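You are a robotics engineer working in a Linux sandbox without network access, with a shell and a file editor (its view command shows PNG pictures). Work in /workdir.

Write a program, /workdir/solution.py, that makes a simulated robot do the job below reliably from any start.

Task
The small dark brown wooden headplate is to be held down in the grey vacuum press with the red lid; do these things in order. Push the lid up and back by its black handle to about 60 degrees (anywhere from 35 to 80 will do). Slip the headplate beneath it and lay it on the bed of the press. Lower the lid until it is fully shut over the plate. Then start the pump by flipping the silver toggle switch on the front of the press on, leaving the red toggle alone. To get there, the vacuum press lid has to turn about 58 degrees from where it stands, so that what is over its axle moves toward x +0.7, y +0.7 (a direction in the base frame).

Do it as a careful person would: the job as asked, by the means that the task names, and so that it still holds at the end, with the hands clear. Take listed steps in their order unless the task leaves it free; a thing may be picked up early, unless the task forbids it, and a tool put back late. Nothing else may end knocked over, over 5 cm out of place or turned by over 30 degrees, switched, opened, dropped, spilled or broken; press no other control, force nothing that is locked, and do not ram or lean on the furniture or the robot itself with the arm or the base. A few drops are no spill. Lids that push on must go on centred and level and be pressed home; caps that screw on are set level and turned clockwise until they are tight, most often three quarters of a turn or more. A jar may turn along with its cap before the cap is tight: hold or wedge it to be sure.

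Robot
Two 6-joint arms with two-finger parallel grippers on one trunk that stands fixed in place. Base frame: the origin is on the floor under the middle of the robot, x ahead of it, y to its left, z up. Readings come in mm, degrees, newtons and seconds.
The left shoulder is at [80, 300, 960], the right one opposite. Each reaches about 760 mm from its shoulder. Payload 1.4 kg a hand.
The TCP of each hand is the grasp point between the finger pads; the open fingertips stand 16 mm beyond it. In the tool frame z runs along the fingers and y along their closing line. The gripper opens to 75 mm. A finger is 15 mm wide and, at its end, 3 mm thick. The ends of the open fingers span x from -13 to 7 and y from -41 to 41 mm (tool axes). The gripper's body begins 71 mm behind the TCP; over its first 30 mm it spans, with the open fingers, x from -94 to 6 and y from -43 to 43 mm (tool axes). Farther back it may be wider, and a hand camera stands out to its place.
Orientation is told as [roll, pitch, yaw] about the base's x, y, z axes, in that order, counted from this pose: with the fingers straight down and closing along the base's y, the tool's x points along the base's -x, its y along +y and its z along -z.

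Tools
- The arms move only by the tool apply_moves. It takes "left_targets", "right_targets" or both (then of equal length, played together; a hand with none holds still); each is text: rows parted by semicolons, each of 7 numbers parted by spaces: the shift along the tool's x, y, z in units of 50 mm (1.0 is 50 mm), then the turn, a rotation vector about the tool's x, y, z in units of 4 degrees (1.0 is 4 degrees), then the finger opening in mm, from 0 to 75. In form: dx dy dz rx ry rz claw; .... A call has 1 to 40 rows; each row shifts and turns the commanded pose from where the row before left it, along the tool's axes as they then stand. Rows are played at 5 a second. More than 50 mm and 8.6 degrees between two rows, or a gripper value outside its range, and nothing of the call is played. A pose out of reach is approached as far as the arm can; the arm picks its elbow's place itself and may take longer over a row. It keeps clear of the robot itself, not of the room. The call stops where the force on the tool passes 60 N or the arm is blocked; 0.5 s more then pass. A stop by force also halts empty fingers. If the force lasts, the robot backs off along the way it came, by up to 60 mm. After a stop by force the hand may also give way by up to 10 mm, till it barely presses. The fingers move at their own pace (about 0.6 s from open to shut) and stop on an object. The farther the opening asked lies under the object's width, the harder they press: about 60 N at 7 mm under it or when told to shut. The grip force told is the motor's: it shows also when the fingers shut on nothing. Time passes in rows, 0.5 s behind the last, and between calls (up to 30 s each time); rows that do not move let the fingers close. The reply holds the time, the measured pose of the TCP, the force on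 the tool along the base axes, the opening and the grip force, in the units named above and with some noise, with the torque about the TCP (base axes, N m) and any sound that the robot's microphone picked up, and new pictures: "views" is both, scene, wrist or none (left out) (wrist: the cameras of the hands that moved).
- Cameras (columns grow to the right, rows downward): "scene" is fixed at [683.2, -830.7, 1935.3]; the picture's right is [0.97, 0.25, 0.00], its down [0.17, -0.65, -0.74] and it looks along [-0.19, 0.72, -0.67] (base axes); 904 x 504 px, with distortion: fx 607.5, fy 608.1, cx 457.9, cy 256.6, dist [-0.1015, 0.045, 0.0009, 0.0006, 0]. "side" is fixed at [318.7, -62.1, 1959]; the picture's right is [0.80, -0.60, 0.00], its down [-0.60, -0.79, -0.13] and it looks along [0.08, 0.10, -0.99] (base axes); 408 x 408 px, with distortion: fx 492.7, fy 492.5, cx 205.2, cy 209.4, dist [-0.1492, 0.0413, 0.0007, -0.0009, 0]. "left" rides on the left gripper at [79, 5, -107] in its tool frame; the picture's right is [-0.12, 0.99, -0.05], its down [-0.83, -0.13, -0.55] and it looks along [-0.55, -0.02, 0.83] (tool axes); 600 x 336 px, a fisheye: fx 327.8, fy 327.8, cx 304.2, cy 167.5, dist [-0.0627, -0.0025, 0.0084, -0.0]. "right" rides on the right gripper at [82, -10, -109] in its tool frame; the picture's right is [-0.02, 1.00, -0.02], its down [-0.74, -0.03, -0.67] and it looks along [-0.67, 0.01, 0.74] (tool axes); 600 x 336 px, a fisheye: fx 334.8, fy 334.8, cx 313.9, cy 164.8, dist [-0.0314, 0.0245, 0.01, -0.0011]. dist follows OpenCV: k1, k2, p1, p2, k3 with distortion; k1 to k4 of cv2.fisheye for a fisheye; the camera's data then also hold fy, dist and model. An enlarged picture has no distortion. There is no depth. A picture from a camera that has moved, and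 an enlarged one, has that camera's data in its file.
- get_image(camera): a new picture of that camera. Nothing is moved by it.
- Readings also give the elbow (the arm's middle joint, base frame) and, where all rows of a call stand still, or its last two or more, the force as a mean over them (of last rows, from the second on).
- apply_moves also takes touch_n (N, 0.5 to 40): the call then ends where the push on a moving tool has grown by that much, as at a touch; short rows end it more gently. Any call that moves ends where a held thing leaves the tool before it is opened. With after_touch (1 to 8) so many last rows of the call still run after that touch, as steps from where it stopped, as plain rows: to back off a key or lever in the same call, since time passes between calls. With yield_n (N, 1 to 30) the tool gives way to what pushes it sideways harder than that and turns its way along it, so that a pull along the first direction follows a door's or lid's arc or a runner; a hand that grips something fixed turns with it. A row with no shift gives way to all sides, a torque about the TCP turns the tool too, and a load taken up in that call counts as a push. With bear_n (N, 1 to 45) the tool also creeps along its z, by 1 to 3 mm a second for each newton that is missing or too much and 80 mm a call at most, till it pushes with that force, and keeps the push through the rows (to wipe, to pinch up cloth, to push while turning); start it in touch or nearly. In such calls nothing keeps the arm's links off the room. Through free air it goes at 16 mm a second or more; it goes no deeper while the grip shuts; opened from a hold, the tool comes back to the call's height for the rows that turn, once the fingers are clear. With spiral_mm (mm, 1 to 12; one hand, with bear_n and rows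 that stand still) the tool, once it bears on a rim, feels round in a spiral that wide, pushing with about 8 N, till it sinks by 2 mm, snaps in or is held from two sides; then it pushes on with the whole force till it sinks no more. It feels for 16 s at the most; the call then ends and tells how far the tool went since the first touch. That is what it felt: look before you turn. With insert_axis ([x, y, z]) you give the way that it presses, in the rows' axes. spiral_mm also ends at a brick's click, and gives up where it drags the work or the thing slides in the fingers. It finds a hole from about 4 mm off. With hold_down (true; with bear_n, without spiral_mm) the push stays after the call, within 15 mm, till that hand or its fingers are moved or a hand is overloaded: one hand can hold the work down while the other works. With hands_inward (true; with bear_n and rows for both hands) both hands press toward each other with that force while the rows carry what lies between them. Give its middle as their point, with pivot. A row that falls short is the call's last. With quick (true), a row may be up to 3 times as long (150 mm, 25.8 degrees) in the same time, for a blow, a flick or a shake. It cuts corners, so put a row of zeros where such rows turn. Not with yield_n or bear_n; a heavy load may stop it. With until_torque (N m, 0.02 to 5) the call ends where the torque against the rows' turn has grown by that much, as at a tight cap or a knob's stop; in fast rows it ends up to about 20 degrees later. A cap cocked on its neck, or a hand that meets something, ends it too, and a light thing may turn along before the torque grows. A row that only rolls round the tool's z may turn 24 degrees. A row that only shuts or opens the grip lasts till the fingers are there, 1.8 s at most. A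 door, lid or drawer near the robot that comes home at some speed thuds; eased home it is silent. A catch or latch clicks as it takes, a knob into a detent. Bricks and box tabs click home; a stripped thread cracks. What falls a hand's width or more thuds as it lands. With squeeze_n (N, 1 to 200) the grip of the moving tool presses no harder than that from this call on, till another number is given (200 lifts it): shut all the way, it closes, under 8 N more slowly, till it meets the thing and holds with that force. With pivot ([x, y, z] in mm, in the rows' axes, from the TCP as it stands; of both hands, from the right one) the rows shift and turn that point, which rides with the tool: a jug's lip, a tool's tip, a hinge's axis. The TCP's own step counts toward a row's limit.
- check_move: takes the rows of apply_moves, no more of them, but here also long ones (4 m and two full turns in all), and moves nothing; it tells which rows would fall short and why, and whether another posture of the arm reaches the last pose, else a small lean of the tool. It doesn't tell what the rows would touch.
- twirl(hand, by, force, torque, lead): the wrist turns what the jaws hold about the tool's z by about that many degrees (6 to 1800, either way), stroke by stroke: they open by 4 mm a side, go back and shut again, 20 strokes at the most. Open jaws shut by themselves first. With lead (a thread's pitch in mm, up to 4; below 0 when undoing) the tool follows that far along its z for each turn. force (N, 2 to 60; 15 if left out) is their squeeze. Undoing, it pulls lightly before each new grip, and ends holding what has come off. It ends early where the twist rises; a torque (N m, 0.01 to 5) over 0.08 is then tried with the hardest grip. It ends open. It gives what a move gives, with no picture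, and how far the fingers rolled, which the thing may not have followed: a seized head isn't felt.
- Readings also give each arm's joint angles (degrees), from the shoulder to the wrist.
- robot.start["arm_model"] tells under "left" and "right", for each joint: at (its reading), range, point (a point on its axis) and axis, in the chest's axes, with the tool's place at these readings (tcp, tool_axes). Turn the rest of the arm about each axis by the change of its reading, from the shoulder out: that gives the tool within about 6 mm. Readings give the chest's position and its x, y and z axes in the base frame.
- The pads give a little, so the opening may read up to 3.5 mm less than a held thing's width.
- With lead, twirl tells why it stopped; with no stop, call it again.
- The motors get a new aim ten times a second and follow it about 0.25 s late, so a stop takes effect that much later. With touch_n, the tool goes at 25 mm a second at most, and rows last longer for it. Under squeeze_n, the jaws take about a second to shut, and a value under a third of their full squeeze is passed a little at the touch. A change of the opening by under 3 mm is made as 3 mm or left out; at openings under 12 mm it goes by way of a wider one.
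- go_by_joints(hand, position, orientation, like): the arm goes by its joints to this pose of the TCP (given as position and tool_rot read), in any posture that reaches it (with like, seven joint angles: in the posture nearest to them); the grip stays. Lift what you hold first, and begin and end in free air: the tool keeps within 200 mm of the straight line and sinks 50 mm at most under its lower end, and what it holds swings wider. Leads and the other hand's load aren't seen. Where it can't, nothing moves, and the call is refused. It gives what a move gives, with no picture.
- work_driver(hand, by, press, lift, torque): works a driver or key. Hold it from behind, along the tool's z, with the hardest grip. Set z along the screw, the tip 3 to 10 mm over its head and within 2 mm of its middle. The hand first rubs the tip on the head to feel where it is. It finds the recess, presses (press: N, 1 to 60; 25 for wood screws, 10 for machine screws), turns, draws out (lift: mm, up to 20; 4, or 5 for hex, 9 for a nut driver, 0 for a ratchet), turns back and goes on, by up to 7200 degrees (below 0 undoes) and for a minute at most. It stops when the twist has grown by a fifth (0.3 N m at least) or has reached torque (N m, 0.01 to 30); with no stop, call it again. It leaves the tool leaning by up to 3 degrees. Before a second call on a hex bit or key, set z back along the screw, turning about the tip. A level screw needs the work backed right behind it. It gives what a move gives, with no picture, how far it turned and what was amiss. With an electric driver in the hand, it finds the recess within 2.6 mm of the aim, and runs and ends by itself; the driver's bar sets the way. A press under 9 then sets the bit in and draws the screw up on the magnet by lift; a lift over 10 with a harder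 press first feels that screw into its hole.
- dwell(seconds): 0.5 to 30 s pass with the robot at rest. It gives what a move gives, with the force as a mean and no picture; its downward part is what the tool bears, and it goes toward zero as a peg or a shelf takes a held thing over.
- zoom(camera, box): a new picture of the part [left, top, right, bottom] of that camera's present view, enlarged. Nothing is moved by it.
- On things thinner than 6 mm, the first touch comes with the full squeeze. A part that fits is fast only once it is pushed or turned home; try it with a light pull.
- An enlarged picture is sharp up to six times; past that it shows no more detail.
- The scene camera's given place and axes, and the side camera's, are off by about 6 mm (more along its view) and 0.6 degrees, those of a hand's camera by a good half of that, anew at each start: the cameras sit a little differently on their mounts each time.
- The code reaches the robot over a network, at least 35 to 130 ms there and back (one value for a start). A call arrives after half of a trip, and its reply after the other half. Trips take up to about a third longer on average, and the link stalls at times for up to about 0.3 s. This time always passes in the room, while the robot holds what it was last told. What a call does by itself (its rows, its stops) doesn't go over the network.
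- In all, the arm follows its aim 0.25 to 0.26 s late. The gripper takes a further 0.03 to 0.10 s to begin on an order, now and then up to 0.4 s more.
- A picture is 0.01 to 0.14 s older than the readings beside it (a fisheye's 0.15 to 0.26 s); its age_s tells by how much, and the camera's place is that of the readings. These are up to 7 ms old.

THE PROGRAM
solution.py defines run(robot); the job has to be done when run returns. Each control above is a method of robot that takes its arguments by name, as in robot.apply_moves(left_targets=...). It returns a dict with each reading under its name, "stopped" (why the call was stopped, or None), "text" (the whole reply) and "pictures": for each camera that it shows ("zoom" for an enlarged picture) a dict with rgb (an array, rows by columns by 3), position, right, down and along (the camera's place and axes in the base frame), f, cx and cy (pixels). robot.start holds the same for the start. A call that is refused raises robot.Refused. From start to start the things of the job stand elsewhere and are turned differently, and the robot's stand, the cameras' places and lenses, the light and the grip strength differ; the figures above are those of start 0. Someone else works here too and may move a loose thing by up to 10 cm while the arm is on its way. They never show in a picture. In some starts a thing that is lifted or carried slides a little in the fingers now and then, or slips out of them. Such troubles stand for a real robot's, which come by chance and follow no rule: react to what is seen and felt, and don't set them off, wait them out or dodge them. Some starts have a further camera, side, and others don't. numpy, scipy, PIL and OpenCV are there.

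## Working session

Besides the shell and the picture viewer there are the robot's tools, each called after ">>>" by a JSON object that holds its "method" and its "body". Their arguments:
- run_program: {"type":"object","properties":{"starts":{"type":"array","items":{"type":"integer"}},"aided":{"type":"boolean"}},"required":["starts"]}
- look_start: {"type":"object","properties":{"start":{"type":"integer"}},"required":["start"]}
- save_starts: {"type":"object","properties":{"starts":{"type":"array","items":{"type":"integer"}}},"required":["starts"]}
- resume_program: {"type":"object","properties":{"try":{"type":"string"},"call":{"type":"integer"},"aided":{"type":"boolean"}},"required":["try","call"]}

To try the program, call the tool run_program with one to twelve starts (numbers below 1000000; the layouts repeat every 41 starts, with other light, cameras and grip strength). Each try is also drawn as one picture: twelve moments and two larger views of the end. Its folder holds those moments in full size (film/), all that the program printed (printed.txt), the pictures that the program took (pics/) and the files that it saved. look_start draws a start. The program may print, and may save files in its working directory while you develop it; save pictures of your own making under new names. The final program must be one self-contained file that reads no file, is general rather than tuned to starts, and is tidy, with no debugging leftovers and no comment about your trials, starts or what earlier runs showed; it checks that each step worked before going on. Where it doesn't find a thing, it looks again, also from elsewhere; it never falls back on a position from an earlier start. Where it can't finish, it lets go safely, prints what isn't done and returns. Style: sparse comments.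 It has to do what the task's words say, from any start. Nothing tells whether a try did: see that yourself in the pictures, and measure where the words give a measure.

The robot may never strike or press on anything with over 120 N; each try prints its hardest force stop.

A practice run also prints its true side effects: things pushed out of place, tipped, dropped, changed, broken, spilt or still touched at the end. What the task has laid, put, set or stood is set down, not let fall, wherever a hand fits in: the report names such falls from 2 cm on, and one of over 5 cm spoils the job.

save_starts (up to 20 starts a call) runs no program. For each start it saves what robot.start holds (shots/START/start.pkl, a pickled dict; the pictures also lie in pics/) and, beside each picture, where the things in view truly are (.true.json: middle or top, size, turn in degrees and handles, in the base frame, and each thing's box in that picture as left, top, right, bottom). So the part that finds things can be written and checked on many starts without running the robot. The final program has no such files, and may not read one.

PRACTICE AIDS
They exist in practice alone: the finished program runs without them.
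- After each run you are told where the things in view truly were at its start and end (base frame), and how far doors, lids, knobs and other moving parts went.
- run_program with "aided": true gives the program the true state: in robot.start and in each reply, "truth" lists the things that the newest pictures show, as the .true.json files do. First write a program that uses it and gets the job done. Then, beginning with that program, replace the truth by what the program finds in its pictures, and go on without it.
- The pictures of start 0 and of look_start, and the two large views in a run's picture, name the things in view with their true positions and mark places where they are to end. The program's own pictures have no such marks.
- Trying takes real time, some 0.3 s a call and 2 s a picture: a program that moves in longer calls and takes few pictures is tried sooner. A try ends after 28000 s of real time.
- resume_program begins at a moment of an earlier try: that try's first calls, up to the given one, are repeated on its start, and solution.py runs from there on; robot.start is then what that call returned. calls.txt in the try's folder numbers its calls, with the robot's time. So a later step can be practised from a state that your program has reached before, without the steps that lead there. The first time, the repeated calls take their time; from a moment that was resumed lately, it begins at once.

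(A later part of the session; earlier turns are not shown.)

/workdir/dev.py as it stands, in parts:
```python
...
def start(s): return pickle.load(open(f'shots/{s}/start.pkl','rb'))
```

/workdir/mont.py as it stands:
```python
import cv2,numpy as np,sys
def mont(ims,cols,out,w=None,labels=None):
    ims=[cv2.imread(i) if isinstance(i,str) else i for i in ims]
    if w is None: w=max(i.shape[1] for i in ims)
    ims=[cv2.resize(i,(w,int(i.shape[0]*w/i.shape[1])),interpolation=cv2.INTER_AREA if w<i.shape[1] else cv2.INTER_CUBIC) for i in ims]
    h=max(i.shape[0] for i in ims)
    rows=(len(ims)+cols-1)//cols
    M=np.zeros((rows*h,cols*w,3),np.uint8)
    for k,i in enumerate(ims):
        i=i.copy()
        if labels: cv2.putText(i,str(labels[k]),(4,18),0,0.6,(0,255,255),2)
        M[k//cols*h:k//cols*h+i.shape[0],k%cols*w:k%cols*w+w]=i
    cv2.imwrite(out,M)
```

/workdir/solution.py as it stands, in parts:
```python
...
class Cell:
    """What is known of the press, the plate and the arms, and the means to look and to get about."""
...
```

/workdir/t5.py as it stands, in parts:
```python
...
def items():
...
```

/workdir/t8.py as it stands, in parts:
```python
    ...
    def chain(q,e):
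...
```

```bash
cd /workdir && ./lg 013 8 0 200 | cut -c1-190; cat src/y2.py
```

```text
 1 0.0 look side lid -1.3/0.8 [lid -0.0 sw -0 pl [110.2 272.5 -107.] 69]
 2 0.0 look scene lid -0.0/0.4 [lid -0.0 sw -0 pl [110.2 272.5 -107.] 69]
 2 0.0 RAISE_HANDS cpu 5 [lid -0.0 sw -0 pl [110.2 272.5 -107.] 69]
 4 8.4 OPEN_LID cpu 5 [lid -0.0 sw -0 pl [110.2 272.5 -107.] 69]
 5 8.4 look side lid -0.1/0.4 [lid -0.0 sw -0 pl [110.2 272.5 -107.] 69]
 6 8.4 look scene lid -0.0/0.4 [lid -0.0 sw -0 pl [110.2 272.5 -107.] 69]
 6 8.4 stroke left [-0. 16. -8. -10. 90.] [40. 16. 12. -50. 90.] 14.4
 7 17.1 travel right [-813.1 -4.9 109.3] [-1. -30. 104. 75. -1. -0.] [lid -0.0 sw -0 pl [110.2 272.5 -107.] 69]
 8 19.9 travel left [-263.3 216. 144.] [-7. 16. 58. 71. -3. -8.] [lid -0.0 sw -0 pl [110.2 272.5 -107.] 69]
 10 20.9 look left lid -0.0/0.4 ('jump', ([-5.4, -0.6, 15.4]), ([0.2, -0.1, -0.1, -4.7, -1.4, -6.8])) [lid -0.0 sw -0 pl [110.2 272.5 -107.] 69]
 11 24.8 travel left [-272.4 100.6 121.2] [-17. 33. 44. 66. -21. -73.] [lid -0.0 sw -0 pl [110.2 272.5 -107.] 69]
 13 25.9 look left lid 0.0/0.4 ('jump', ([1.5, -1.7, -2.7]), ([0.3, 0.1, -0. , -4.7, -1. , -6.6])) [lid -0.0 sw -0 pl [110.2 272.5 -107.] 69]
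 13 25.9 stroke left [0. 16. -8. -35. 90.] [36. 16. 12. -55. 90.] 14.9
 14 29.8 grip (5.5,) 5.2
 16 40.5 travel left [-146.3 42. 70.] [-18. 49. 85. -52. -29. 98.] [lid -0.0 sw -0 pl [110.2 272.5 -107.] 69]
 17 41.3 settle [-145.2 44.1 61.8] miss [-0.7 -2.1 -0.6 0.3 -0.1 0.]
 19 42.4 look left lid -0.0/0.4 ('jump', ([-4.5, 0.2, 1.3]), ([0. , 0.1, 0.1, -5. , -1.3, -6.4])) [lid -0.0 sw -0 pl [110.2 272.5 -107.] 69]
 20 43.8 settle [-135.5 37.2 63.] miss [1.1 -0.8 -1.9 0.1 -0. 0.1]
 22 44.9 look left lid -0.0/0.4 ('jump', ([-0.5, 0.1, 0.4]), ([0. , 0.1, 0.1, -5. , -1.3, -6.3])) [lid -0.0 sw -0 pl [110.2 272.5 -107.] 69]
 23 46.3 settle [-127. 31.2 64.2] miss [0. 0.4 0.8 -0.3 0.1 0.1]
 25 48.5 grip (5.5,) 5.2
 26 49.2 push [2. 0. -0.] at [-121.3 27.2 65.4] off [0.4 0.4 -0.6] F [-6.6 6.6 1.] 4.8 [lid -0.0 sw -0 pl [110.2 272.5 -107.] 69]
 27 50.8 push [4.4 -0. -0.9] at [-120.3 27.6 65.1] off [-0.1 0.7 -3.5] F [-9.1 4.4 0.7] 4.8 [lid -0.0 sw -0 pl [110.2 272.5 -107.] 69]
 28 51.7 push [4.5 0. -0.2] at [-120.3 27.7 65.3] off [0. 0.7 -3.3] F [-9. 3.9 0.] 4.8 [lid -0.0 sw -0 pl [110.2 272.5 -107.] 69]
 29 52.7 push [4.6 0. 0.5] at [-120.4 27.8 66.] off [-0.1 0.8 -2.6] F [-9.2 4. -2.1] 4.8 [lid -0.0 sw -0 pl [110.2 272.5 -107.] 69]
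 30 53.7 push [4.8 0. 1.2] at [-120.2 27.8 66.5] off [-0. 0.8 -2.7] F [-9.5 4.5 -5.1] 4.8 [lid -0.0 sw -0 pl [110.2 272.5 -107.] 69]
 31 54.6 push [4.9 0. 2.1] at [-120.2 27.6 66.3] off [-0.2 0.6 -3.5] F [-9.6 5.7 -3.5] 4.8 [lid -0.0 sw -0 pl [110.2 272.5 -107.] 69]
 32 55.6 push [5.1 0. 3.] at [-120.1 27.8 66.6] off [-0. 0.7 -3.2] F [-8.5 1.2 -4.] 5.2 [lid 0.0 sw -0 pl [110.2 272.5 -107.] 69]
 33 56.6 push [5.3 0. 4.] at [-119.9 27.8 67.1] off [0.1 0.7 -2.7] F [-8.9 4.8 -5.4] 5.2 [lid 0.0 sw -0 pl [110.2 272.5 -107.] 69]
 34 57.6 push [5.5 0. 5.1] at [-120. 28. 68.4] off [-0. 1. -2.] F [-9.3 3.8 -6.7] 5.2 [lid 0.2 sw -0 pl [110.2 272.5 -107.] 69]
 35 58.4 push [5.5 -0. 5.2] at [-119.9 28.1 68.9] off [-0.2 1. -2.7] F [-8.5 2.9 -6.] 5.2 [lid 0.4 sw -0 pl [110.2 272.5 -107.] 69]
 36 59.4 push [5.8 0. 6.4] at [-117.6 28.8 79.] off [2. 1.7 6.8] F [-12.6 7.4 -4.2] 5.2 [lid 3.0 sw -0 pl [110.2 272.5 -107.] 69]
 37 61.0 push [6.1 0. 5.1] at [-111.1 29.6 100.8] off [3.2 1.6 7.5] F [-8.3 0.6 -5.6] 5.2 [lid 8.4 sw -0 pl [110.2 272.5 -107.] 69]
 38 62.6 push [6.3 0. 3.7] at [-103. 30.2 122.3] off [3.7 1.4 7.4] F [-8.7 2.9 -4.6] 5.2 [lid 13.8 sw -0 pl [110.2 272.5 -107.] 69]
 39 64.2 push [6.2 0. 2.2] at [-93. 31.7 144.6] off [4.1 2.1 8.9] F [-9.5 4. -2.9] 5.2 [lid 19.6 sw -0 pl [110.2 272.5 -107.] 69]
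 40 66.0 push [5.8 0. 0.7] at [-79.2 34. 170.4] off [5.3 3.6 13.4] F [-11.3 6.8 -2.3] 5.2 [lid 26.4 sw -0 pl [110.2 272.5 -107.] 69]
 41 68.6 push [4.9 -0. -1.1] at [-62.7 38.5 199.1] off [4.4 7.2 19.] F [-11.3 7.5 2.4] 4.8 [lid 34.1 sw -0 pl [110.2 272.5 -107.] 69]
 41 68.6 BACK_OFF cpu 11 [lid 34.1 sw -0 pl [110.2 272.5 -107.] 69]
 42 69.8 push [0. 0. 0.] at [-63.6 38.3 203.8] off [-1. -0.2 4.7] F [-11.3 12.5 -4.4] 5.2 [lid 34.8 sw -0 pl [110.2 272.5 -107.] 69]
 43 71.2 TEXT ['heard: thud']
 43 71.2 OPEN_LID cpu 11 [lid 0.0 sw -0 pl [110.2 272.5 -107.] 69]
 44 71.2 look side lid 1.2/1.0 [lid -0.0 sw -0 pl [110.2 272.5 -107.] 69]
 45 71.2 look scene lid 0.0/0.4 [lid -0.0 sw -0 pl [110.2 272.5 -107.] 69]
 45 71.2 stroke left [0. 16. -8. -35. 90.] [36. 16. 12. -55. 90.] 15.0
 46 79.5 travel left [-144.2 47.2 79.] [-18. 48. 85. -53. -29. 99.] [lid -0.0 sw -0 pl [110.2 272.5 -107.] 69]
 47 80.5 settle [-145.2 44.1 61.7] miss [0.8 2. -0.2 -0.4 -0. 0.1]
 49 81.5 look left lid -0.0/0.4 ('jump', ([-0. , 0. , 0.4]), ([0. , 0.1, 0.1, -5. , -1.3, -6.3])) [lid -0.0 sw -0 pl [110.2 272.5 -107.] 69]
 52 84.5 settle [-135.5 37.2 63.] miss [-0.7 -3.3 0.5 0.3 -0.3 0.]
 54 85.7 look left lid -0.0/0.4 ('jump', ([0.1, -0.3, -0.8]), ([0. , 0.1, 0.1, -5. , -1.4, -6.3])) [lid -0.0 sw -0 pl [110.2 272.5 -107.] 69]
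 56 87.7 settle [-127. 31.2 64.2] miss [-0.7 0.2 -0.3 -0.1 0.2 0.1]
 58 89.9 grip (5.5,) 4.8
 59 90.7 push [2. 0. -0.] at [-120.9 28.4 64.9] off [0.7 0.5 -0.2] F [-8.2 9.2 1.7] 4.8 [lid -0.0 sw -0 pl [110.2 272.5 -107.] 69]
 60 92.1 push [4.4 -0. -0.9] at [-120.5 28.8 64.7] off [-0.1 1.8 -3.3] F [-8.7 4.4 0.] 4.8 [lid -0.0 sw -0 pl [110.2 272.5 -107.] 69]
 61 92.9 push [4.5 0. -0.2] at [-120.5 28.8 64.9] off [-0.1 1.8 -3.2] F [-8.8 3.7 -1.5] 4.8 [lid -0.0 sw -0 pl [110.2 272.5 -107.] 69]
 62 93.9 push [4.6 0. 0.5] at [-120.3 28.9 65.2] off [0. 2. -2.8] F [-7.6 1.3 -2.3] 4.8 [lid -0.0 sw -0 pl [110.2 272.5 -107.] 69]
 63 94.9 push [4.8 0. 1.2] at [-120.3 28.9 65.2] off [0. 1.9 -3.4] F [-8.9 3.7 -1.6] 4.8 [lid -0.0 sw -0 pl [110.2 272.5 -107.] 69]
 64 95.9 push [4.9 0. 2.1] at [-120.1 29.1 65.5] off [0.2 2.1 -3.2] F [-9.6 3.5 -1.4] 5.2 [lid 0.0 sw -0 pl [110.2 272.5 -107.] 69]
 65 96.9 push [5.1 0. 3.] at [-120.1 29.2 66.] off [0.2 2.2 -2.6] F [-9.8 5.9 -4.7] 5.2 [lid 0.0 sw -0 pl [110.2 272.5 -107.] 69]
 66 97.9 push [5.3 0. 4.] at [-120. 29.4 66.5] off [0.2 2.4 -2.7] F [-8.9 2. -3.5] 5.2 [lid 0.0 sw -0 pl [110.2 272.5 -107.] 69]
 67 99.0 push [5.5 0. 5.2] at [-119.7 29.7 68.7] off [0.4 2.6 -1.2] F [-9. 2.2 -5.7] 5.2 [lid 0.5 sw -0 pl [110.2 272.5 -107.] 69]
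 68 99.9 push [5.6 0. 5.1] at [-118.6 29.9 73.3] off [0.7 2.7 -0.] F [-8.8 1.3 -6.1] 5.2 [lid 1.7 sw -0 pl [110.2 272.5 -107.] 69]
 69 101.1 push [5.7 0. 4.6] at [-114.7 30.2 89.] off [2.2 2.6 5.1] F [-8.7 2.6 -5.5] 5.2 [lid 5.6 sw -0 pl [110.2 272.5 -107.] 69]
 70 102.5 push [5.9 0. 3.5] at [-108.9 30.5 106.9] off [2.3 2.2 3.9] F [-11.8 5.4 -4.] 5.2 [lid 10.1 sw -0 pl [110.2 272.5 -107.] 69]
 71 103.9 push [5.9 0. 2.5] at [-100.5 31.7 127.9] off [3.9 2.7 7.5] F [-11.8 5.5 -4.9] 5.2 [lid 15.5 sw -0 pl [110.2 272.5 -107.] 69]
 72 105.5 push [5.7 0. 1.1] at [-89.3 33.3 150.8] off [4.6 3.5 9.3] F [-9.7 5.1 -1.] 4.8 [lid 21.6 sw -0 pl [110.2 272.5 -107.] 69]
 73 107.6 push [5.1 0. -0.5] at [-76. 36.5 176.1] off [4.4 5.9 13.1] F [-12.9 10.5 -3.] 5.2 [lid 28.0 sw -0 pl [110.2 272.5 -107.] 69]
 74 110.4 push [4.1 -0. -2.1] at [-57.4 41.1 206.1] off [5.7 9.6 21.4] F [-12.4 10.5 0.7] 4.8 [lid 36.6 sw -0 pl [110.2 272.5 -107.] 69]
 74 110.4 BACK_OFF cpu 15 [lid 36.6 sw -0 pl [110.2 272.5 -107.] 69]
 75 111.6 push [0. 0. 0.] at [-58.9 41.1 210.1] off [-1.5 -0. 4.] F [-9.6 10.5 -3.6] 5.2 [lid 36.8 sw -0 pl [110.2 272.5 -107.] 69]
 76 112.8 OPEN_LID cpu 15 [lid 21.7 sw -0 pl [110.2 272.5 -107.] 69]
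 77 112.8 look side lid 19.1/0.6 [lid 14.8 sw -0 pl [110.2 272.5 -107.] 69]
 78 112.8 look scene lid 0.0/0.4 [lid -0.0 sw -0 pl [110.2 272.5 -107.] 69]
 78 112.8 stroke left [0. 16. -8. -35. 90.] [36. 16. 12. -55. 90.] 15.0
 79 122.4 travel left [-142. 48.3 74.3] [-17. 48. 86. -53. -29. 99.] [lid -0.0 sw -0 pl [110.2 272.5 -107.] 69]
 80 123.5 settle [-145.2 44.1 61.8] miss [2.4 0.2 0.6 -0.1 0.5 0.2]
 82 124.5 look left lid -0.1/0.4 ('jump', ([2.4, 1.6, 1.]), ([0.2, 0.1, 0.2, -5. , -1.5, -6.2])) [lid -0.0 sw -0 pl [110.2 272.5 -107.] 69]
 84 127.3 settle [-135.5 37.2 63.] miss [-1.6 -1.7 -1.1 0. -0.2 -0.]
 86 128.4 look left lid -0.0/0.4 ('jump', ([-0.9, 0.1, -0.1]), ([0.1, 0.2, 0.1, -5. , -1.6, -6.2])) [lid -0.0 sw -0 pl [110.2 272.5 -107.] 69]
 88 130.6 settle [-127. 31.2 64.2] miss [1.1 0.5 1. -0. -0. -0.3]
 90 132.8 grip (5.5,) 5.2
 91 133.6 push [2. 0. -0.] at [-119.5 28. 64.2] off [1.8 1.7 -0.8] F [-8.2 7.8 1.9] 5.2 [lid -0.0 sw -0 pl [110.2 272.5 -107.] 69]
 92 135.0 push [4.4 -0. -0.9] at [-118.7 28.4 64.2] off [1.8 1.4 -3.2] F [-8. 3.7 1.] 5.2 [lid -0.0 sw -0 pl [110.2 272.5 -107.] 69]
 93 135.8 push [4.5 0. -0.2] at [-118.6 28.5 64.5] off [1.9 1.5 -2.9] F [-8.6 5.4 -0.9] 5.2 [lid -0.0 sw -0 pl [110.2 272.5 -107.] 69]
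 94 136.8 push [4.6 0. 0.5] at [-118.6 28.4 64.5] off [1.8 1.4 -3.5] F [-8.5 4.1 -1.9] 5.2 [lid -0.0 sw -0 pl [110.2 272.5 -107.] 69]
 95 137.9 push [4.8 0. 1.3] at [-118.6 28.6 64.6] off [1.8 1.6 -3.4] F [-10.6 8.5 0.1] 5.2 [lid 0.0 sw -0 pl [110.2 272.5 -107.] 69]
 96 138.9 push [4.9 0. 2.1] at [-118.5 28.8 65.1] off [1.9 1.8 -2.9] F [-8. 1.9 -3.2] 5.2 [lid 0.0 sw -0 pl [110.2 272.5 -107.] 69]
 97 139.9 push [5.1 0. 3.] at [-118.4 28.9 65.6] off [1.8 1.9 -3.] F [-7. 1.5 -2.9] 4.8 [lid 0.0 sw -0 pl [110.2 272.5 -107.] 69]
 98 140.9 push [5.3 0. 4.] at [-118.4 29. 65.9] off [1.7 2. -3.3] F [-6. -0.3 -4.1] 4.8 [lid 0.0 sw -0 pl [110.2 272.5 -107.] 69]
 99 141.9 push [5.5 0. 5.2] at [-118.2 28.9 67.] off [2. 1.9 -2.3] F [-5. -2.4 -6.] 4.8 [lid 0.2 sw -0 pl [110.2 272.5 -107.] 69]
100 142.9 push [5.7 0. 6.4] at [-116.7 29.3 74.2] off [3.3 2.2 3.8] F [-9.5 7.4 -5.2] 5.6 [lid 2.0 sw -0 pl [110.2 272.5 -107.] 69]
101 144.3 push [6.1 0. 5.4] at [-111.7 30.4 93.8] off [4. 2.6 5.2] F [-5.8 -0.6 -5.7] 5.2 [lid 6.7 sw -0 pl [110.2 272.5 -107.] 69]
102 145.7 push [6.3 0. 4.1] at [-105.5 30.4 111.1] off [3.7 1.8 2.4] F [-8.4 2.5 -5.5] 5.2 [lid 11.0 sw -0 pl [110.2 272.5 -107.] 69]
103 147.1 push [6.3 0. 3.1] at [-97.7 31.5 129.1] off [4.4 2.3 3.7] F [-9.3 3.5 -4.3] 5.2 [lid 15.8 sw -0 pl [110.2 272.5 -107.] 69]
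104 148.7 push [6.2 0. 2.] at [-88.2 32.7 149.4] off [4.9 2.8 6.2] F [-9.7 3.6 -2.9] 5.2 [lid 21.0 sw -0 pl [110.2 272.5 -107.] 69]
105 150.5 push [5.9 0. 0.6] at [-76.4 35.3 172.1] off [4.3 4.7 9.6] F [-12.2 8. -3.3] 5.2 [lid 26.8 sw -0 pl [110.2 272.5 -107.] 69]
106 152.9 push [5.2 -0. -0.8] at [-60.9 39.5 198.7] off [4.6 8.1 16.7] F [-11.4 7.7 0.7] 4.8 [lid 34.1 sw -0 pl [110.2 272.5 -107.] 69]
106 152.9 BACK_OFF cpu 19 [lid 34.1 sw -0 pl [110.2 272.5 -107.] 69]
107 153.9 push [0. 0. 0.] at [-62.6 38.4 200.6] off [-1.7 -1.1 1.9] F [-10.5 12.5 -5.1] 5.2 [lid 34.2 sw -0 pl [110.2 272.5 -107.] 69]
108 155.1 OPEN_LID cpu 19 [lid 14.6 sw -0 pl [110.2 272.5 -107.] 69]
109 155.1 look side lid 14.3/0.6 [lid 6.9 sw -0 pl [110.2 272.5 -107.] 69]
110 155.1 look scene lid 0.0/0.4 [lid -0.0 sw -0 pl [110.2 272.5 -107.] 69]
110 155.1 stroke left [0. 16. -8. -35. 90.] [36. 16. 12. -55. 90.] 14.9
111 164.2 travel left [-143. 45.1 76.8] [-18. 49. 85. -53. -29. 99.] [lid -0.0 sw -0 pl [110.2 272.5 -107.] 69]
112 165.2 settle [-145.2 44.1 61.8] miss [1.8 0.2 -0.7 -0.1 0.3 0.3]
114 166.3 look left lid 0.0/0.4 ('jump', ([-0.8, -0.1, 0.1]), ([0.1, 0.2, 0.1, -5.1, -1.5, -6.2])) [lid -0.0 sw -0 pl [110.2 272.5 -107.] 69]
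116 168.5 settle [-135.5 37.2 63.1] miss [0.4 0.4 1.2 0. 0. 0.2]
118 169.6 look left lid 0.0/0.4 ('jump', ([-1.2, -0.5, 0.1]), ([-0.1, 0.2, 0.1, -5.1, -1.6, -6.2])) [lid -0.0 sw -0 pl [110.2 272.5 -107.] 69]
119 170.8 settle [-127. 31.2 64.3] miss [0.5 0.9 -0.7 -0.1 -0. -0.3]
121 173.2 grip (5.5,) 5.2
122 174.0 push [2. 0. -0.] at [-121.3 25.8 64.9] off [0.8 0.5 -0.1] F [-6.3 6.7 0.8] 5.2 [lid -0.0 sw -0 pl [110.2 272.5 -107.] 69]
123 175.4 push [4.4 -0. -0.9] at [-120.8 26.7 64.2] off [-0.4 -0.2 -3.9] F [-5.9 -0.6 0.4] 5.2 [lid -0.0 sw -0 pl [110.2 272.5 -107.] 69]
124 176.4 push [4.5 0. -0.2] at [-120.9 26.7 64.5] off [-0.4 -0.3 -3.] F [-4.2 -3.3 -1.3] 5.2 [lid -0.0 sw -0 pl [110.2 272.5 -107.] 69]
125 177.4 push [4.6 0. 0.5] at [-120.7 26.8 64.5] off [-0.2 -0.2 -3.] F [-7. -0.6 -1.6] 5.2 [lid -0.0 sw -0 pl [110.2 272.5 -107.] 69]
126 178.4 push [4.8 0. 1.3] at [-120.6 26.8 65.] off [-0.1 -0.1 -2.5] F [-7. -1.7 -1.9] 5.2 [lid -0.0 sw -0 pl [110.2 272.5 -107.] 69]
127 179.4 push [4.9 0. 2.1] at [-120.5 26.8 65.4] off [-0.2 -0.2 -2.7] F [-6.3 -1.6 -3.2] 5.2 [lid 0.0 sw -0 pl [110.2 272.5 -107.] 69]
128 180.4 push [5.1 0. 3.] at [-120.3 26.7 65.6] off [-0.1 -0.3 -3.1] F [-7.5 -0.4 -4.4] 4.8 [lid 0.0 sw -0 pl [110.2 272.5 -107.] 69]
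129 181.5 push [5.3 0. 4.1] at [-120.2 26.7 66.] off [0.1 -0.3 -2.7] F [-8.8 3.2 -3.9] 4.8 [lid 0.1 sw -0 pl [110.2 272.5 -107.] 69]
130 182.5 push [5.5 0. 5.2] at [-119.9 26.8 67.7] off [0.2 -0.2 -1.6] F [-7.8 1.4 -6.3] 4.8 [lid 0.3 sw -0 pl [110.2 272.5 -107.] 69]
131 183.5 push [5.5 -0. 5.2] at [-119.3 27.2 71.9] off [0.4 0.1 0.3] F [-6.4 -2.8 -6.8] 4.8 [lid 1.4 sw -0 pl [110.2 272.5 -107.] 69]
132 184.7 push [5.7 -0. 4.7] at [-116.3 27.8 83.6] off [1.1 0.3 1.9] F [-8. 2.4 -6.9] 5.2 [lid 4.0 sw -0 pl [110.2 272.5 -107.] 69]
133 185.9 push [5.9 0. 3.9] at [-112.7 28.1 95.3] off [0.3 -0. -2.] F [-6.8 -3.3 -5.7] 5.2 [lid 6.9 sw -0 pl [110.2 272.5 -107.] 69]
134 187.1 push [6.1 0. 3.5] at [-108. 28.7 108.7] off [1.1 0.2 -0.1] F [-9.9 3.3 -4.8] 5.2 [lid 10.3 sw -0 pl [110.2 272.5 -107.] 69]
135 188.3 push [6.1 0. 2.9] at [-101.4 29.4 125.5] off [2.3 0.3 3.3] F [-10.8 4.6 -3.6] 5.2 [lid 14.8 sw -0 pl [110.2 272.5 -107.] 69]
136 189.7 push [6.1 -0. 1.9] at [-91.4 30.5 146.9] off [4.2 0.8 8.5] F [-10. 3.6 -2.5] 5.2 [lid 20.3 sw -0 pl [110.2 272.5 -107.] 69]
137 191.5 push [5.7 0. 0.5] at [-79.2 33.1 170.] off [3.9 2.6 11.] F [-11.6 5.6 -1.5] 4.8 [lid 26.4 sw -0 pl [110.2 272.5 -107.] 69]
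138 193.9 push [5. 0. -1.1] at [-63.6 37.1 197.4] off [3.8 5.8 17.8] F [-12.2 9.2 0.1] 4.8 [lid 33.8 sw -0 pl [110.2 272.5 -107.] 69]
139 199.9 push [3.7 0. -2.6] at [-47.1 44.3 227.3] off [5.1 12.4 31.3] F [-10.2 6.2 5.1] 4.8 [lid 42.3 sw -0 pl [110.2 272.5 -107.] 69]
139 199.9 BACK_OFF cpu 23 [lid 42.3 sw -0 pl [110.2 272.5 -107.] 69]
140 201.5 TEXT ['left hand out of reach, approached as far as the arm can: row 5 (row 5: the arm is stretched; short by 13.0 mm and 1.0 degrees)']
140 201.5 push [0. 0. 0.] at [-42.1 39.9 205.9] off [5. -4.4 -21.4] F [-1.7 1.4 -0.3] 5.2 [lid 42.4 sw -0 pl [110.2 272.5 -107.] 69]
141 202.7 OPEN_LID cpu 23 [lid 32.2 sw -0 pl [110.2 272.5 -107.] 69]
142 202.7 look side lid 31.9/0.4 [lid 32.2 sw -0 pl [110.2 272.5 -107.] 69]
143 202.7 look scene lid 31.9/0.4 [lid 32.2 sw -0 pl [110.2 272.5 -107.] 69]
143 202.7 stroke left [31.9 16. 12. -45. 90.] [36. 16. 12. -55. 90.] 17.3
144 207.7 TEXT ['heard: thud']
144 207.7 travel left [-71.2 67.8 192.9] [-7. 42. 50. 6. -12. 80.] [lid 0.0 sw -0 pl [110.2 272.5 -107.] 69]
146 209.7 settle [-85.5 50.8 189.1] miss [-1.5 1.3 -0.2 -0.3 -0.4 -0.2]
148 210.8 look left lid -0.2/0.4 ('jump', ([3.6, -1.1, -3.3]), ([0. , 0.3, 0.3, -4.8, -1.7, -5.8])) [lid -0.0 sw -0 pl [110.2 272.5 -107.] 69]
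151 215.8 settle [-132.3 42.3 74.9] miss [-0.8 -0.3 -0.2 -0. -0.2 -0.1]
153 216.9 look left lid -0.0/0.4 ('jump', ([-0.5, 2.1, 2.]), ([0.1, 0.3, 0.2, -5.1, -1.6, -6.1])) [lid -0.0 sw -0 pl [110.2 272.5 -107.] 69]
155 219.1 settle [-125. 34.9 73.3] miss [-0.6 -0.1 0.4 0. 0. 0.]
157 221.3 grip (5.5,) 5.2
158 222.1 push [2. 0. -0.4] at [-117.7 31.2 73.1] off [3.2 2.6 -0.6] F [-4.7 3.4 0.9] 5.2 [lid -0.0 sw -0 pl [110.2 272.5 -107.] 69]
159 223.3 push [4.4 -0. -0.9] at [-116.6 31.7 72.6] off [2.5 2. -3.6] F [-11.7 8.3 -0.7] 5.2 [lid -0.0 sw -0 pl [110.2 272.5 -107.] 69]
160 224.3 push [4.5 0. -0.3] at [-116.5 31.8 73.1] off [2.6 2.1 -3.1] F [-7.7 2.9 0.5] 5.2 [lid -0.0 sw -0 pl [110.2 272.5 -107.] 69]
161 225.3 push [4.7 0. 0.4] at [-116.3 31.8 73.4] off [2.6 2.1 -3.3] F [-7.5 1.8 1.2] 5.2 [lid -0.0 sw -0 pl [110.2 272.5 -107.] 69]
162 226.3 push [4.8 0. 1.2] at [-116.4 31.9 73.6] off [2.5 2.2 -3.1] F [-6.7 1.6 1.4] 5.2 [lid -0.0 sw -0 pl [110.2 272.5 -107.] 69]
163 227.3 push [5. 0. 2.] at [-116.4 31.7 73.8] off [2.4 2. -3.5] F [-11.9 10.4 -2.6] 5.2 [lid -0.0 sw -0 pl [110.2 272.5 -107.] 69]
164 228.3 push [5.2 0. 3.] at [-116.3 31.7 74.7] off [2.5 2. -2.6] F [-9.4 5.2 -3.2] 5.6 [lid 0.0 sw -0 pl [110.2 272.5 -107.] 69]
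165 229.3 push [5.4 -0. 4.] at [-116.1 31.9 75.2] off [2.6 2.1 -2.7] F [-9.3 5.8 -3.4] 5.6 [lid 0.0 sw -0 pl [110.2 272.5 -107.] 69]
166 230.3 push [5.6 0. 5.1] at [-115.8 31.8 75.5] off [2.7 2.1 -2.9] F [-9.6 5.1 -5.6] 5.6 [lid 0.0 sw -0 pl [110.2 272.5 -107.] 69]
167 231.5 push [5.9 0. 6.3] at [-114.5 32.2 82.8] off [4. 2.5 3.9] F [-8.5 3.4 -4.5] 5.6 [lid 1.9 sw -0 pl [110.2 272.5 -107.] 69]
168 232.7 push [6.2 0. 5.3] at [-107.6 32.4 107.1] off [6.2 2.4 10.4] F [-9.1 3.3 -4.6] 5.6 [lid 8.4 sw -0 pl [110.2 272.5 -107.] 69]
169 234.1 push [6.3 0. 3.5] at [-99.5 32.8 126.6] off [5.4 2.3 5.6] F [-10. 4.7 -3.8] 5.2 [lid 13.6 sw -0 pl [110.2 272.5 -107.] 69]
170 235.5 push [6.3 0. 2.2] at [-91.4 34.5 146.2] off [4.1 3.6 6.1] F [-13.8 9.5 -5.1] 5.2 [lid 18.6 sw -0 pl [110.2 272.5 -107.] 69]
171 237.1 push [6. 0. 1.] at [-81.4 36.5 166.3] off [3.3 5.3 8.5] F [-12.6 9.7 -3.3] 5.2 [lid 24.0 sw -0 pl [110.2 272.5 -107.] 69]
172 239.2 push [5.5 0. -0.3] at [-66.7 39.6 191.] off [4.4 8. 15.2] F [-17. 14.3 -3.4] 5.2 [lid 31.1 sw -0 pl [110.2 272.5 -107.] 69]
173 242.4 push [4.3 0. -2.1] at [-46.1 46.2 226.] off [6.2 14.2 30.] F [-8.7 7. 3.8] 4.8 [lid 41.2 sw -0 pl [110.2 272.5 -107.] 69]
173 242.4 BACK_OFF cpu 27 [lid 41.2 sw -0 pl [110.2 272.5 -107.] 69]
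174 243.8 push [0. 0. 0.] at [-47.2 47. 230.9] off [-1.2 0.9 4.9] F [-6. 6. -2.6] 5.2 [lid 41.8 sw -0 pl [110.2 272.5 -107.] 69]
175 245.2 OPEN_LID cpu 27 [lid 38.6 sw -0 pl [110.2 272.5 -107.] 69]
176 245.2 look side lid 38.3/0.4 [lid 38.6 sw -0 pl [110.2 272.5 -107.] 69]
177 245.2 look scene lid 38.7/0.4 [lid 38.6 sw -0 pl [110.2 272.5 -107.] 69]
177 245.2 stroke None
177 245.2 LOAD_PLATE cpu 30 [lid 38.6 sw -0 pl [110.2 272.5 -107.] 69]
179 258.9 travel left [-394.8 422.7 114.1] [0. -31. 105. 74. -0. 0.] [lid 38.6 sw -0 pl [110.2 272.5 -107.] 69]
180 258.9 look side lid 38.5/0.4 [lid 38.6 sw -0 pl [110.2 272.5 -107.] 69]
180 258.9 plate True (([111.1, 273.4, -107.]), 69.3) [lid 38.6 sw -0 pl [110.2 272.5 -107.] 69]
180 258.9 plan (23.5, 'left', ([-3.2, 12.1, 18.7]), ([-0.2, -0.7, -0.7]), (([-125., 278., -107.]), 69), (True,))
181 265.7 grip (0,) 0.0
183 277.4 travel left [94.8 280.4 -46.3] [21. 59. 47. 26. 10. 100.] [lid 38.6 sw -0 pl [110.2 272.5 -107.] 69]
185 279.1 settle [98.7 274.7 -44.3] miss [0.2 -1.3 1.1 0.1 -0.2 0.]
187 280.2 look left lid 38.5/0.4 ('jump', ([3. , -1.3, -4.8]), ([-0.1, 0.9, 0.3, -4.7, -1.9, -6.8])) [lid 38.6 sw -0 pl [110.2 272.5 -107.] 69]
187 280.2 plate None (([111.2, 274.9, -107.]), 69.0) [lid 38.6 sw -0 pl [110.2 272.5 -107.] 69]
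194 286.9 settle [98.7 276.2 -66.3] miss [0.2 -2.8 1.6 0.1 -0.1 0.]
196 288.0 look left lid 38.5/0.4 ('jump', ([-2.9, 0.1, 1.9]), ([-0.1, 1.2, 0.9, -5.6, -1.4, -6.6])) [lid 38.6 sw -0 pl [110.2 272.5 -107.] 69]
196 288.0 plate None (([110.8, 275. , -107.]), 68.9) [lid 38.6 sw -0 pl [110.2 272.5 -107.] 69]
197 289.8 settle [98.4 276.4 -83.3] miss [-0.9 0.1 -1. 0.1 0.1 0.1]
199 292.0 push [-0. -0. -6.] at [98.9 276.8 -89.6] off [0.5 0.4 -1.2] F [2.1 -1.2 6.8] 0.0 [lid 38.6 sw -0 pl [110.2 272.5 -107.] 69]
200 293.6 push [-0. 0. -6.] at [98.7 276.3 -90.4] off [4.3 -0.1 -2.] F [4.2 -2.4 7.2] 0.0 [lid 38.6 sw -0 pl [110.2 272.5 -107.] 69]
201 294.3 push [-0.7 0. -6.] at [98.1 275.1 -90.6] off [3.7 -1.3 -2.3] F [-0.8 1.4 6.2] 0.0 [lid 38.6 sw -0 pl [110.2 272.5 -107.] 69]
202 295.1 push [-1.5 0. -6.] at [97.2 273.9 -90.9] off [2.8 -2.5 -2.6] F [-1.1 1.1 6.8] 0.0 [lid 38.6 sw -0 pl [110.2 272.5 -107.] 69]
203 296.1 push [-2.3 0. -6.] at [96.5 273.6 -92.1] off [2.1 -2.8 -3.8] F [-4. 2.1 6.5] 0.0 [lid 38.6 sw -0 pl [110.2 272.5 -107.] 69]
204 297.1 push [-3.2 0. -6.] at [95.5 273.5 -91.7] off [1.1 -2.9 -3.3] F [8.1 -3.4 7.3] 0.0 [lid 38.6 sw -0 pl [109.5 273.2 -107.] 69]
205 298.1 push [-4.3 0.1 -6.] at [93.9 273.6 -92.] off [-0.5 -2.8 -3.7] F [-5.5 3.4 6.7] 0.0 [lid 38.6 sw -0 pl [108. 273.2 -107.] 69]
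206 299.5 push [-4.5 0.1 -6.] at [93.5 273.2 -93.3] off [3.1 -3.3 -5.] F [7.6 -1.9 6.9] 0.0 [lid 38.6 sw -0 pl [108. 273.2 -107.] 69]
207 300.5 push [-5.7 0.1 -6.] at [91.6 273.4 -93.4] off [1.2 -3.1 -5.1] F [2.1 0.6 6.7] 0.0 [lid 38.6 sw -0 pl [105.9 273.9 -107.] 69]
208 301.9 push [-5.9 0.1 -6.] at [87.1 273.1 -93.8] off [0.7 -3.4 -5.4] F [7.6 -1.2 6.7] 0.0 [lid 38.6 sw -0 pl [101. 273.3 -107.] 69]
209 303.3 push [-5.8 0.1 -6.] at [79.7 272.6 -94.7] off [1.3 -4. -6.4] F [7.1 -0.8 5.3] 0.0 [lid 38.6 sw -0 pl [93.2 272.7 -107.] 69]
210 304.7 push [-6.2 0.1 -6.] at [65.8 272. -94.9] off [-0.6 -4.8 -6.6] F [8. -2.1 6.] 0.0 [lid 38.6 sw -0 pl [79. 272.9 -107.] 68]
211 306.1 push [-6.3 0.1 -6.] at [45.6 271.5 -94.8] off [-0.9 -5.6 -6.5] F [9.8 -2.6 6.1] 0.0 [lid 38.6 sw -0 pl [59.2 271.8 -107.] 68]
212 307.5 push [-6.3 0.1 -6.] at [24.9 271.4 -94.8] off [-1.6 -5.9 -6.5] F [6.7 -1.5 6.8] 0.0 [lid 38.6 sw -0 pl [38.7 271.3 -107.] 68]
213 308.9 push [-6.1 0.1 -6.] at [5.1 271.4 -94.8] off [-1.3 -6.2 -6.5] F [4.8 -1.5 5.2] 0.0 [lid 38.6 sw -0 pl [18.9 270.2 -107.] 67]
214 310.1 push [-6.2 0.1 -6.] at [-14. 271.5 -94.5] off [-0.5 -6.3 -6.1] F [7. -1.1 5.9] 0.0 [lid 38.6 sw -0 pl [0.5 270.5 -107.] 67]
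215 311.2 push [-6.4 0.1 -6.] at [-34.6 271.1 -94.3] off [-1.1 -7. -6.] F [5.1 -0.1 6.7] 0.0 [lid 38.6 sw -0 pl [-20.7 269.4 -107.] 67]
216 312.4 push [-6.2 0.1 -6.] at [-55.4 271.5 -94.2] off [-1.9 -6.8 -5.8] F [4.8 -1.2 7.7] 0.0 [lid 38.6 sw -0 pl [-41.2 268.9 -107.] 67]
217 313.6 push [-6.1 0.1 -6.] at [-78.4 271.2 -93.9] off [-0.9 -7.4 -5.6] F [5.9 0.4 5.9] 0.0 [lid 38.6 sw -0 pl [-63.9 269.3 -107.] 67]
218 314.8 push [-5.4 0.1 -6.] at [-97.7 272.1 -93.8] off [-0.2 -6.8 -5.4] F [4.9 0.2 5.7] 0.0 [lid 38.6 sw -0 pl [-83.6 269.5 -107.] 67]
219 316.0 push [-5.6 0.1 -6.] at [-118.1 272.7 -93.5] off [-0.6 -6.4 -5.1] F [5.9 -1.5 5.4] 0.0 [lid 38.6 sw -0 pl [-103.4 269.8 -107.] 68]
220 317.2 push [-5.5 0.1 -6.] at [-137.1 272.9 -93.] off [0.4 -6.5 -4.7] F [5.5 -1.3 6.] 0.0 [lid 38.6 sw -0 pl [-122.5 269.4 -107.] 67]
def _run(robot):
    job=Job(robot);job.find_press();job.survey_lid();job.raise_hands()
    arm=min(job.arms,key=lambda a:np.linalg.norm(a.site()[:3,3]-a.chain.base));job.calibrate(arm)
    for ro,ph in ((0,0),(0,25),(0,42),(0,-20),(40,20),(65,10),(-40,20),(-65,10),(90,0),(-90,0)):
        n=turn(2,ro)@turn(1,-ph)@EX
        R0=Rotation.align_vectors([-EZ],[n])[0].as_matrix()
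        x,y,yaw=grid((-105,-90,-60,-20,30),(-150,-120,-90,90,120,150),range(0,360,10))
        rot=turn(2,yaw)@R0;L=arm.lens()[:3,3]
        poses=frame(rot,np.c_[x,y,0*x+LID_TOP]-rot@L)
        sp=job.space(arm,0);nocam=job.space(arm,0);nocam.hand=nocam.hand[nocam.hand[:,0]<25]
        _,k=choose(arm,np.linalg.norm(arm.solve(poses)[0]-arm.joints(),axis=1)/80,[(sp,shift(0,0,70)@poses,10),(nocam,shift(0,0,18)@poses,4)])
        if k is None: print(ro,ph,'none');continue
        try:
            job.go(arm,shift(0,0,70)@poses[k],0);arm.settle(shift(0,0,65)@poses[k],3);job.look(arm)
            arm.line(shift(0,0,-8)@poses[k],5);arm.pause()
            C=arm.here()@arm.lens()
            print(ro,ph,'n(cam)',-100*C[2,:3],'h %.1f'%(C[2,3]-LID_TOP),C[:2,3],'rest %.0f'%nocam.clearance(arm.joints()))
            arm.relax();arm.line(shift(0,0,70)@poses[k])
        except Setback as e: print(e)
```

```bash
cd /workdir && cat runs/015_start25/printed.txt runs/015_start3/printed.txt; grep -c left runs/015_start25/calls.txt runs/015_start3/calls.txt; ls runs/014_start8 runs/014_start8/film runs/014_start8/pics; cat src/y1.py; python - <<'E'
from dev import *
from solution import *
for s in (8,25,3,0,1,2):
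    st=start(s)
    class F: start=st
    c=Cell(F)
    print(s,[ (a.hand,a.mount[:3,3].round(1)) for a in c.arms], c.arms[0].chain.crook)
E
```

```text
0 0 n(cam) [ 19.1 -68.  -70.8] h 18.5 [-102.7  -89.2] rest 57
0 25 n(cam) [ 16.8 -93.5 -31.1] h 9.5 [-104.2  -90.1] rest 33
0 42 n(cam) [ 12.7 -99.2  -1.7] h 6.9 [-103.7 -151.4] rest 22
0 -20 n(cam) [ 16.3 -38.3 -90.9] h 21.5 [  33.2 -150.9] rest 20
40 20 n(cam) [ 74.7 -64.3 -16.7] h 16.1 [ -93.2 -152.1] rest 24
65 10 n(cam) [ 96.7 -25.1  -5.4] h 16.7 [29.2 91. ] rest 16
-40 20 n(cam) [-47.4 -82.2 -31.7] h 9.6 [-87.3 151.2] rest 39
-65 10 n(cam) [-82.6 -50.3 -25.4] h 7.6 [-106.4  152.2] rest 16
90 0 n(cam) [97.1 21.7 10.1] h 18.8 [-21.7 152.1] rest 13
-90 0 n(cam) [-98.5  -8.9 -14.7] h 4.9 [ -19.4 -119. ] rest 10
0 0 n(cam) [ -9.1 -72.5 -68.3] h 21.8 [-18.1  89.5] rest 82
0 25 n(cam) [ -6.  -95.3 -29.7] h 10.7 [-90.2 118.8] rest 35
0 42 n(cam) [ -8.2 -99.6   2.1] h 4.6 [-103.6  148.5] rest 19
0 -20 n(cam) [-11.4 -41.  -90.5] h 25.1 [ -88.  -122.8] rest 16
40 20 n(cam) [ 56.4 -77.9 -27.3] h 12.1 [-59.9  88.4] rest 33
65 10 n(cam) [ 86.4 -44.9 -22.9] h 13.5 [ 30.  150.2] rest 20
-40 20 n(cam) [-69.5 -69.9 -17. ] h 13.4 [-19.  151.4] rest 21
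-65 10 n(cam) [-94.1 -32.6  -9.4] h 15.4 [-105.4  -91. ] rest 46
90 0 n(cam) [99.5 -3.2 -9.3] h 11.0 [ 29.2 151. ] rest 20
-90 0 n(cam) [-99.1  12.7   5.1] h 14.9 [-92.2 -88.7] rest 32
runs/015_start25/calls.txt:0
runs/015_start3/calls.txt:0
runs/014_start8:
calls.txt
film
film.png
pics
printed.txt
solution.py

runs/014_start8/film:
00_0s.png
01_17s.png
02_25s.png
03_39s.png
04_44s.png
05_55s.png
06_61s.png
07_79s.png
08_85s.png
09_96s.png
10_101s.png
11_111s.png

runs/014_start8/pics:
092_zoom.json
092_zoom.png
093_zoom.json
093_zoom.png
094_left.json
094_left.png
def _run(robot):
    job=Job(robot);job.find_press();job.raise_hands()
    now=lambda:_S['T']['vacuum press lid']['now']
    sw=lambda:_S['T']['vacuum press pump switch']['now']
    for _ in range(2):
        k=job.best_stroke(HandlePinch,0,(52,48,44,40,36));job.calibrate(k.arm)
    arm,hold=k.arm,k.hold
    job.go(arm,k.poses(0)@frame(at=hold.retreat),gap=24)
    for back in (1,.45):
        arm.settle(k.poses(0)@frame(at=back*hold.retreat),1+2*back);job.look(arm)
    arm.settle(k.poses(0));arm.grip(0,25);arm.aim=arm.as_read()
    E=k.angles[1];out=[]
    arm.drive(k.poses(np.linspace(0,1,80)),hold.contact,stride=20,most=45)
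    for a in [E]+[a for a in (44,40,37,34,31,28,24,18,10) if a<E]:
        if a<now()-1:
            arm.grip(0,25);arm.drive(k.poses(np.linspace(now()/E,a/E,30)),hold.contact,stride=12,most=45)
        b=now();arm.grip(24);arm.pause(3);out.append('%.1f>%.1f'%(b,now()))
        if b-now()>1.6: break
    print(*out)
    arm.grip(0,25);arm.drive(k.poses(np.linspace(now()/E,0,60)),hold.contact,stride=16,most=45,finish=4)
    arm.grip(24);arm.way_out=hold.retreat;arm.withdraw()
    cost,pose,contact=plan_flipping(job,arm)
    job.go(arm,shift(-35,0,-8)@pose,gap=0)
    for x in (-35,-20):
        arm.settle(shift(x,0,-8)@pose);job.look(arm)
    arm.settle(shift(0,0,-8)@pose);job.look(arm);arm.line(pose)
    q=arm.solve(shift(-2,0,12)@pose)[0];out=[]
    for f in np.arange(0,30,1.):
        arm.push(q,f*EZ);out.append('%d:%.0f/%.0f'%(f,sw(),(carry(arm.here(),contact)-carry(pose,contact))[2]))
        if sw()>40: break
    print(*out)
    arm.relax();arm.line(shift(-40,0,0)@arm.here())
    for i in range(3):
        job.look_at(arm,PUMP-20*EX-60*EY,(190,230),(10,25))
    job.look('scene',PUMP-60*EY,150)
8 [('left', array([  82.3,    3.1, -107.6])), ('right', array([  86.5,  -13.5, -108.2]))] -13.760143095098215
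25 [('left', array([  87.7,   10.9, -110.2])), ('right', array([  80. ,  -12.7, -106.6]))] -13.769204882834174
3 [('left', array([  86.1,    9.8, -107.7])), ('right', array([  81.9,  -13.8, -105.2]))] -13.753647228771271
0 [('left', array([  79. ,    3.8, -107.2])), ('right', array([  80.5,  -10.3, -110.1]))] -13.769543796289256
1 [('left', array([  78.2,    1.4, -106. ])), ('right', array([  79.9,  -14.2, -110. ]))] -13.773499843905498
2 [('left', array([  82.4,   10.5, -107.2])), ('right', array([  76.6,  -13.9, -106.1]))] -13.754529422875123
```

```bash
cd /workdir && grep -h travel runs/015_start25/dbg.txt runs/015_start3/dbg.txt | awk '{print $4}' | uniq -c; python - <<'E'
import cv2,numpy as np
ims=[cv2.imread('runs/014_start8/pics/'+n) for n in ('092_zoom.png','093_zoom.png','094_left.png')]
print([i.shape for i in ims])
ims=[cv2.resize((255*(i/255.)**.7).astype(np.uint8),(int(i.shape[1]*520/i.shape[0]),520)) for i in ims]
top=np.hstack(ims[:2]);b=ims[2];w=max(top.shape[1],b.shape[1])
pad=lambda i:np.pad(i,((0,0),(0,w-i.shape[1]),(0,0)))
cv2.imwrite('v/a.png',np.vstack([pad(top),pad(b)]))
E
```

```text
      1 left
     13 right
     12 left
[(408, 408, 3), (506, 904, 3), (336, 600, 3)]
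```

View /workdir/v/a.png

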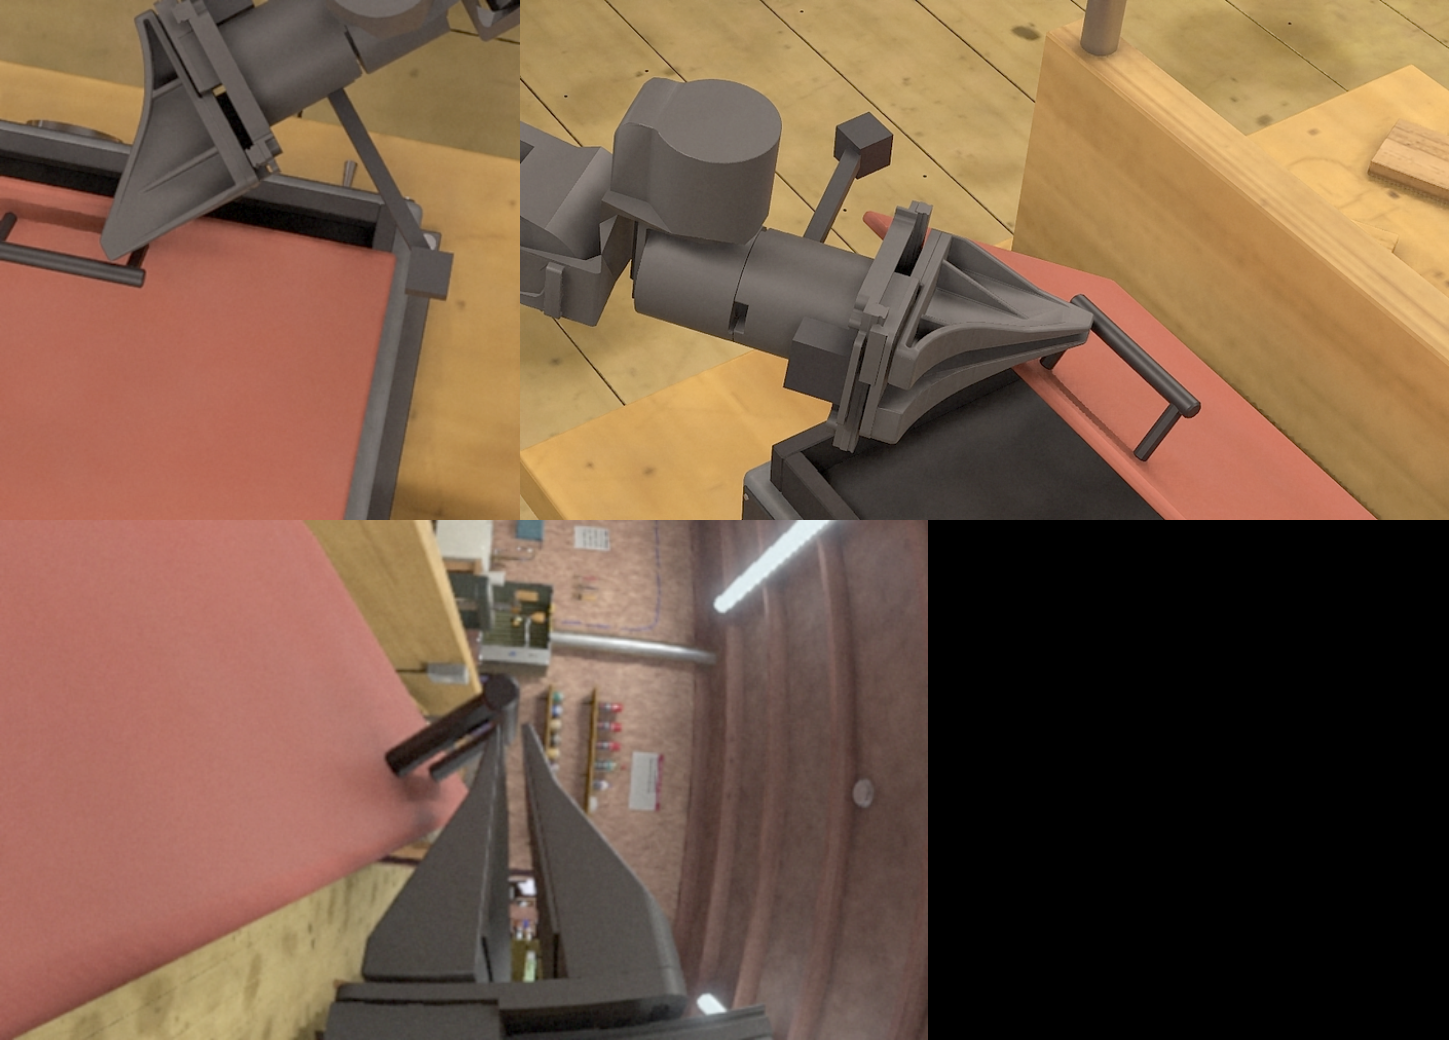

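```bash
cd /workdir && cat runs/014_start8/solution.py | tail -20; tail -5 runs/014_start8/calls.txt; sed -n 136,142p runs/013_start8/calls.txt
```

```text
def run(robot):
    for k,b in {'side': [124, 194, 241, 311], 'scene': [463, 151, 621, 309]}.items(): robot.zoom(camera=k,box=b)
    robot.get_image(camera="left")
73 107.6 s apply_moves
74 110.4 s apply_moves
75 110.5 s zoom
76 110.6 s zoom
77 110.7 s get_image
136 189.7 s apply_moves
137 191.5 s apply_moves
138 193.9 s apply_moves
139 199.9 s apply_moves
140 201.5 s apply_moves
141 202.7 s apply_moves
142 202.8 s zoom
```

```bash
cd /workdir && cat > solution.py <<'E'
def run(robot):
    for k,b in {'side': [124, 194, 241, 311], 'scene': [463, 151, 621, 309]}.items(): robot.zoom(camera=k,box=b)
    robot.get_image(camera="left")
    print(robot.dwell(seconds=0.5)['text'])
    robot.get_image(camera="scene");robot.get_image(camera="side");robot.get_image(camera="right")
E
```

```text
(no output)
```

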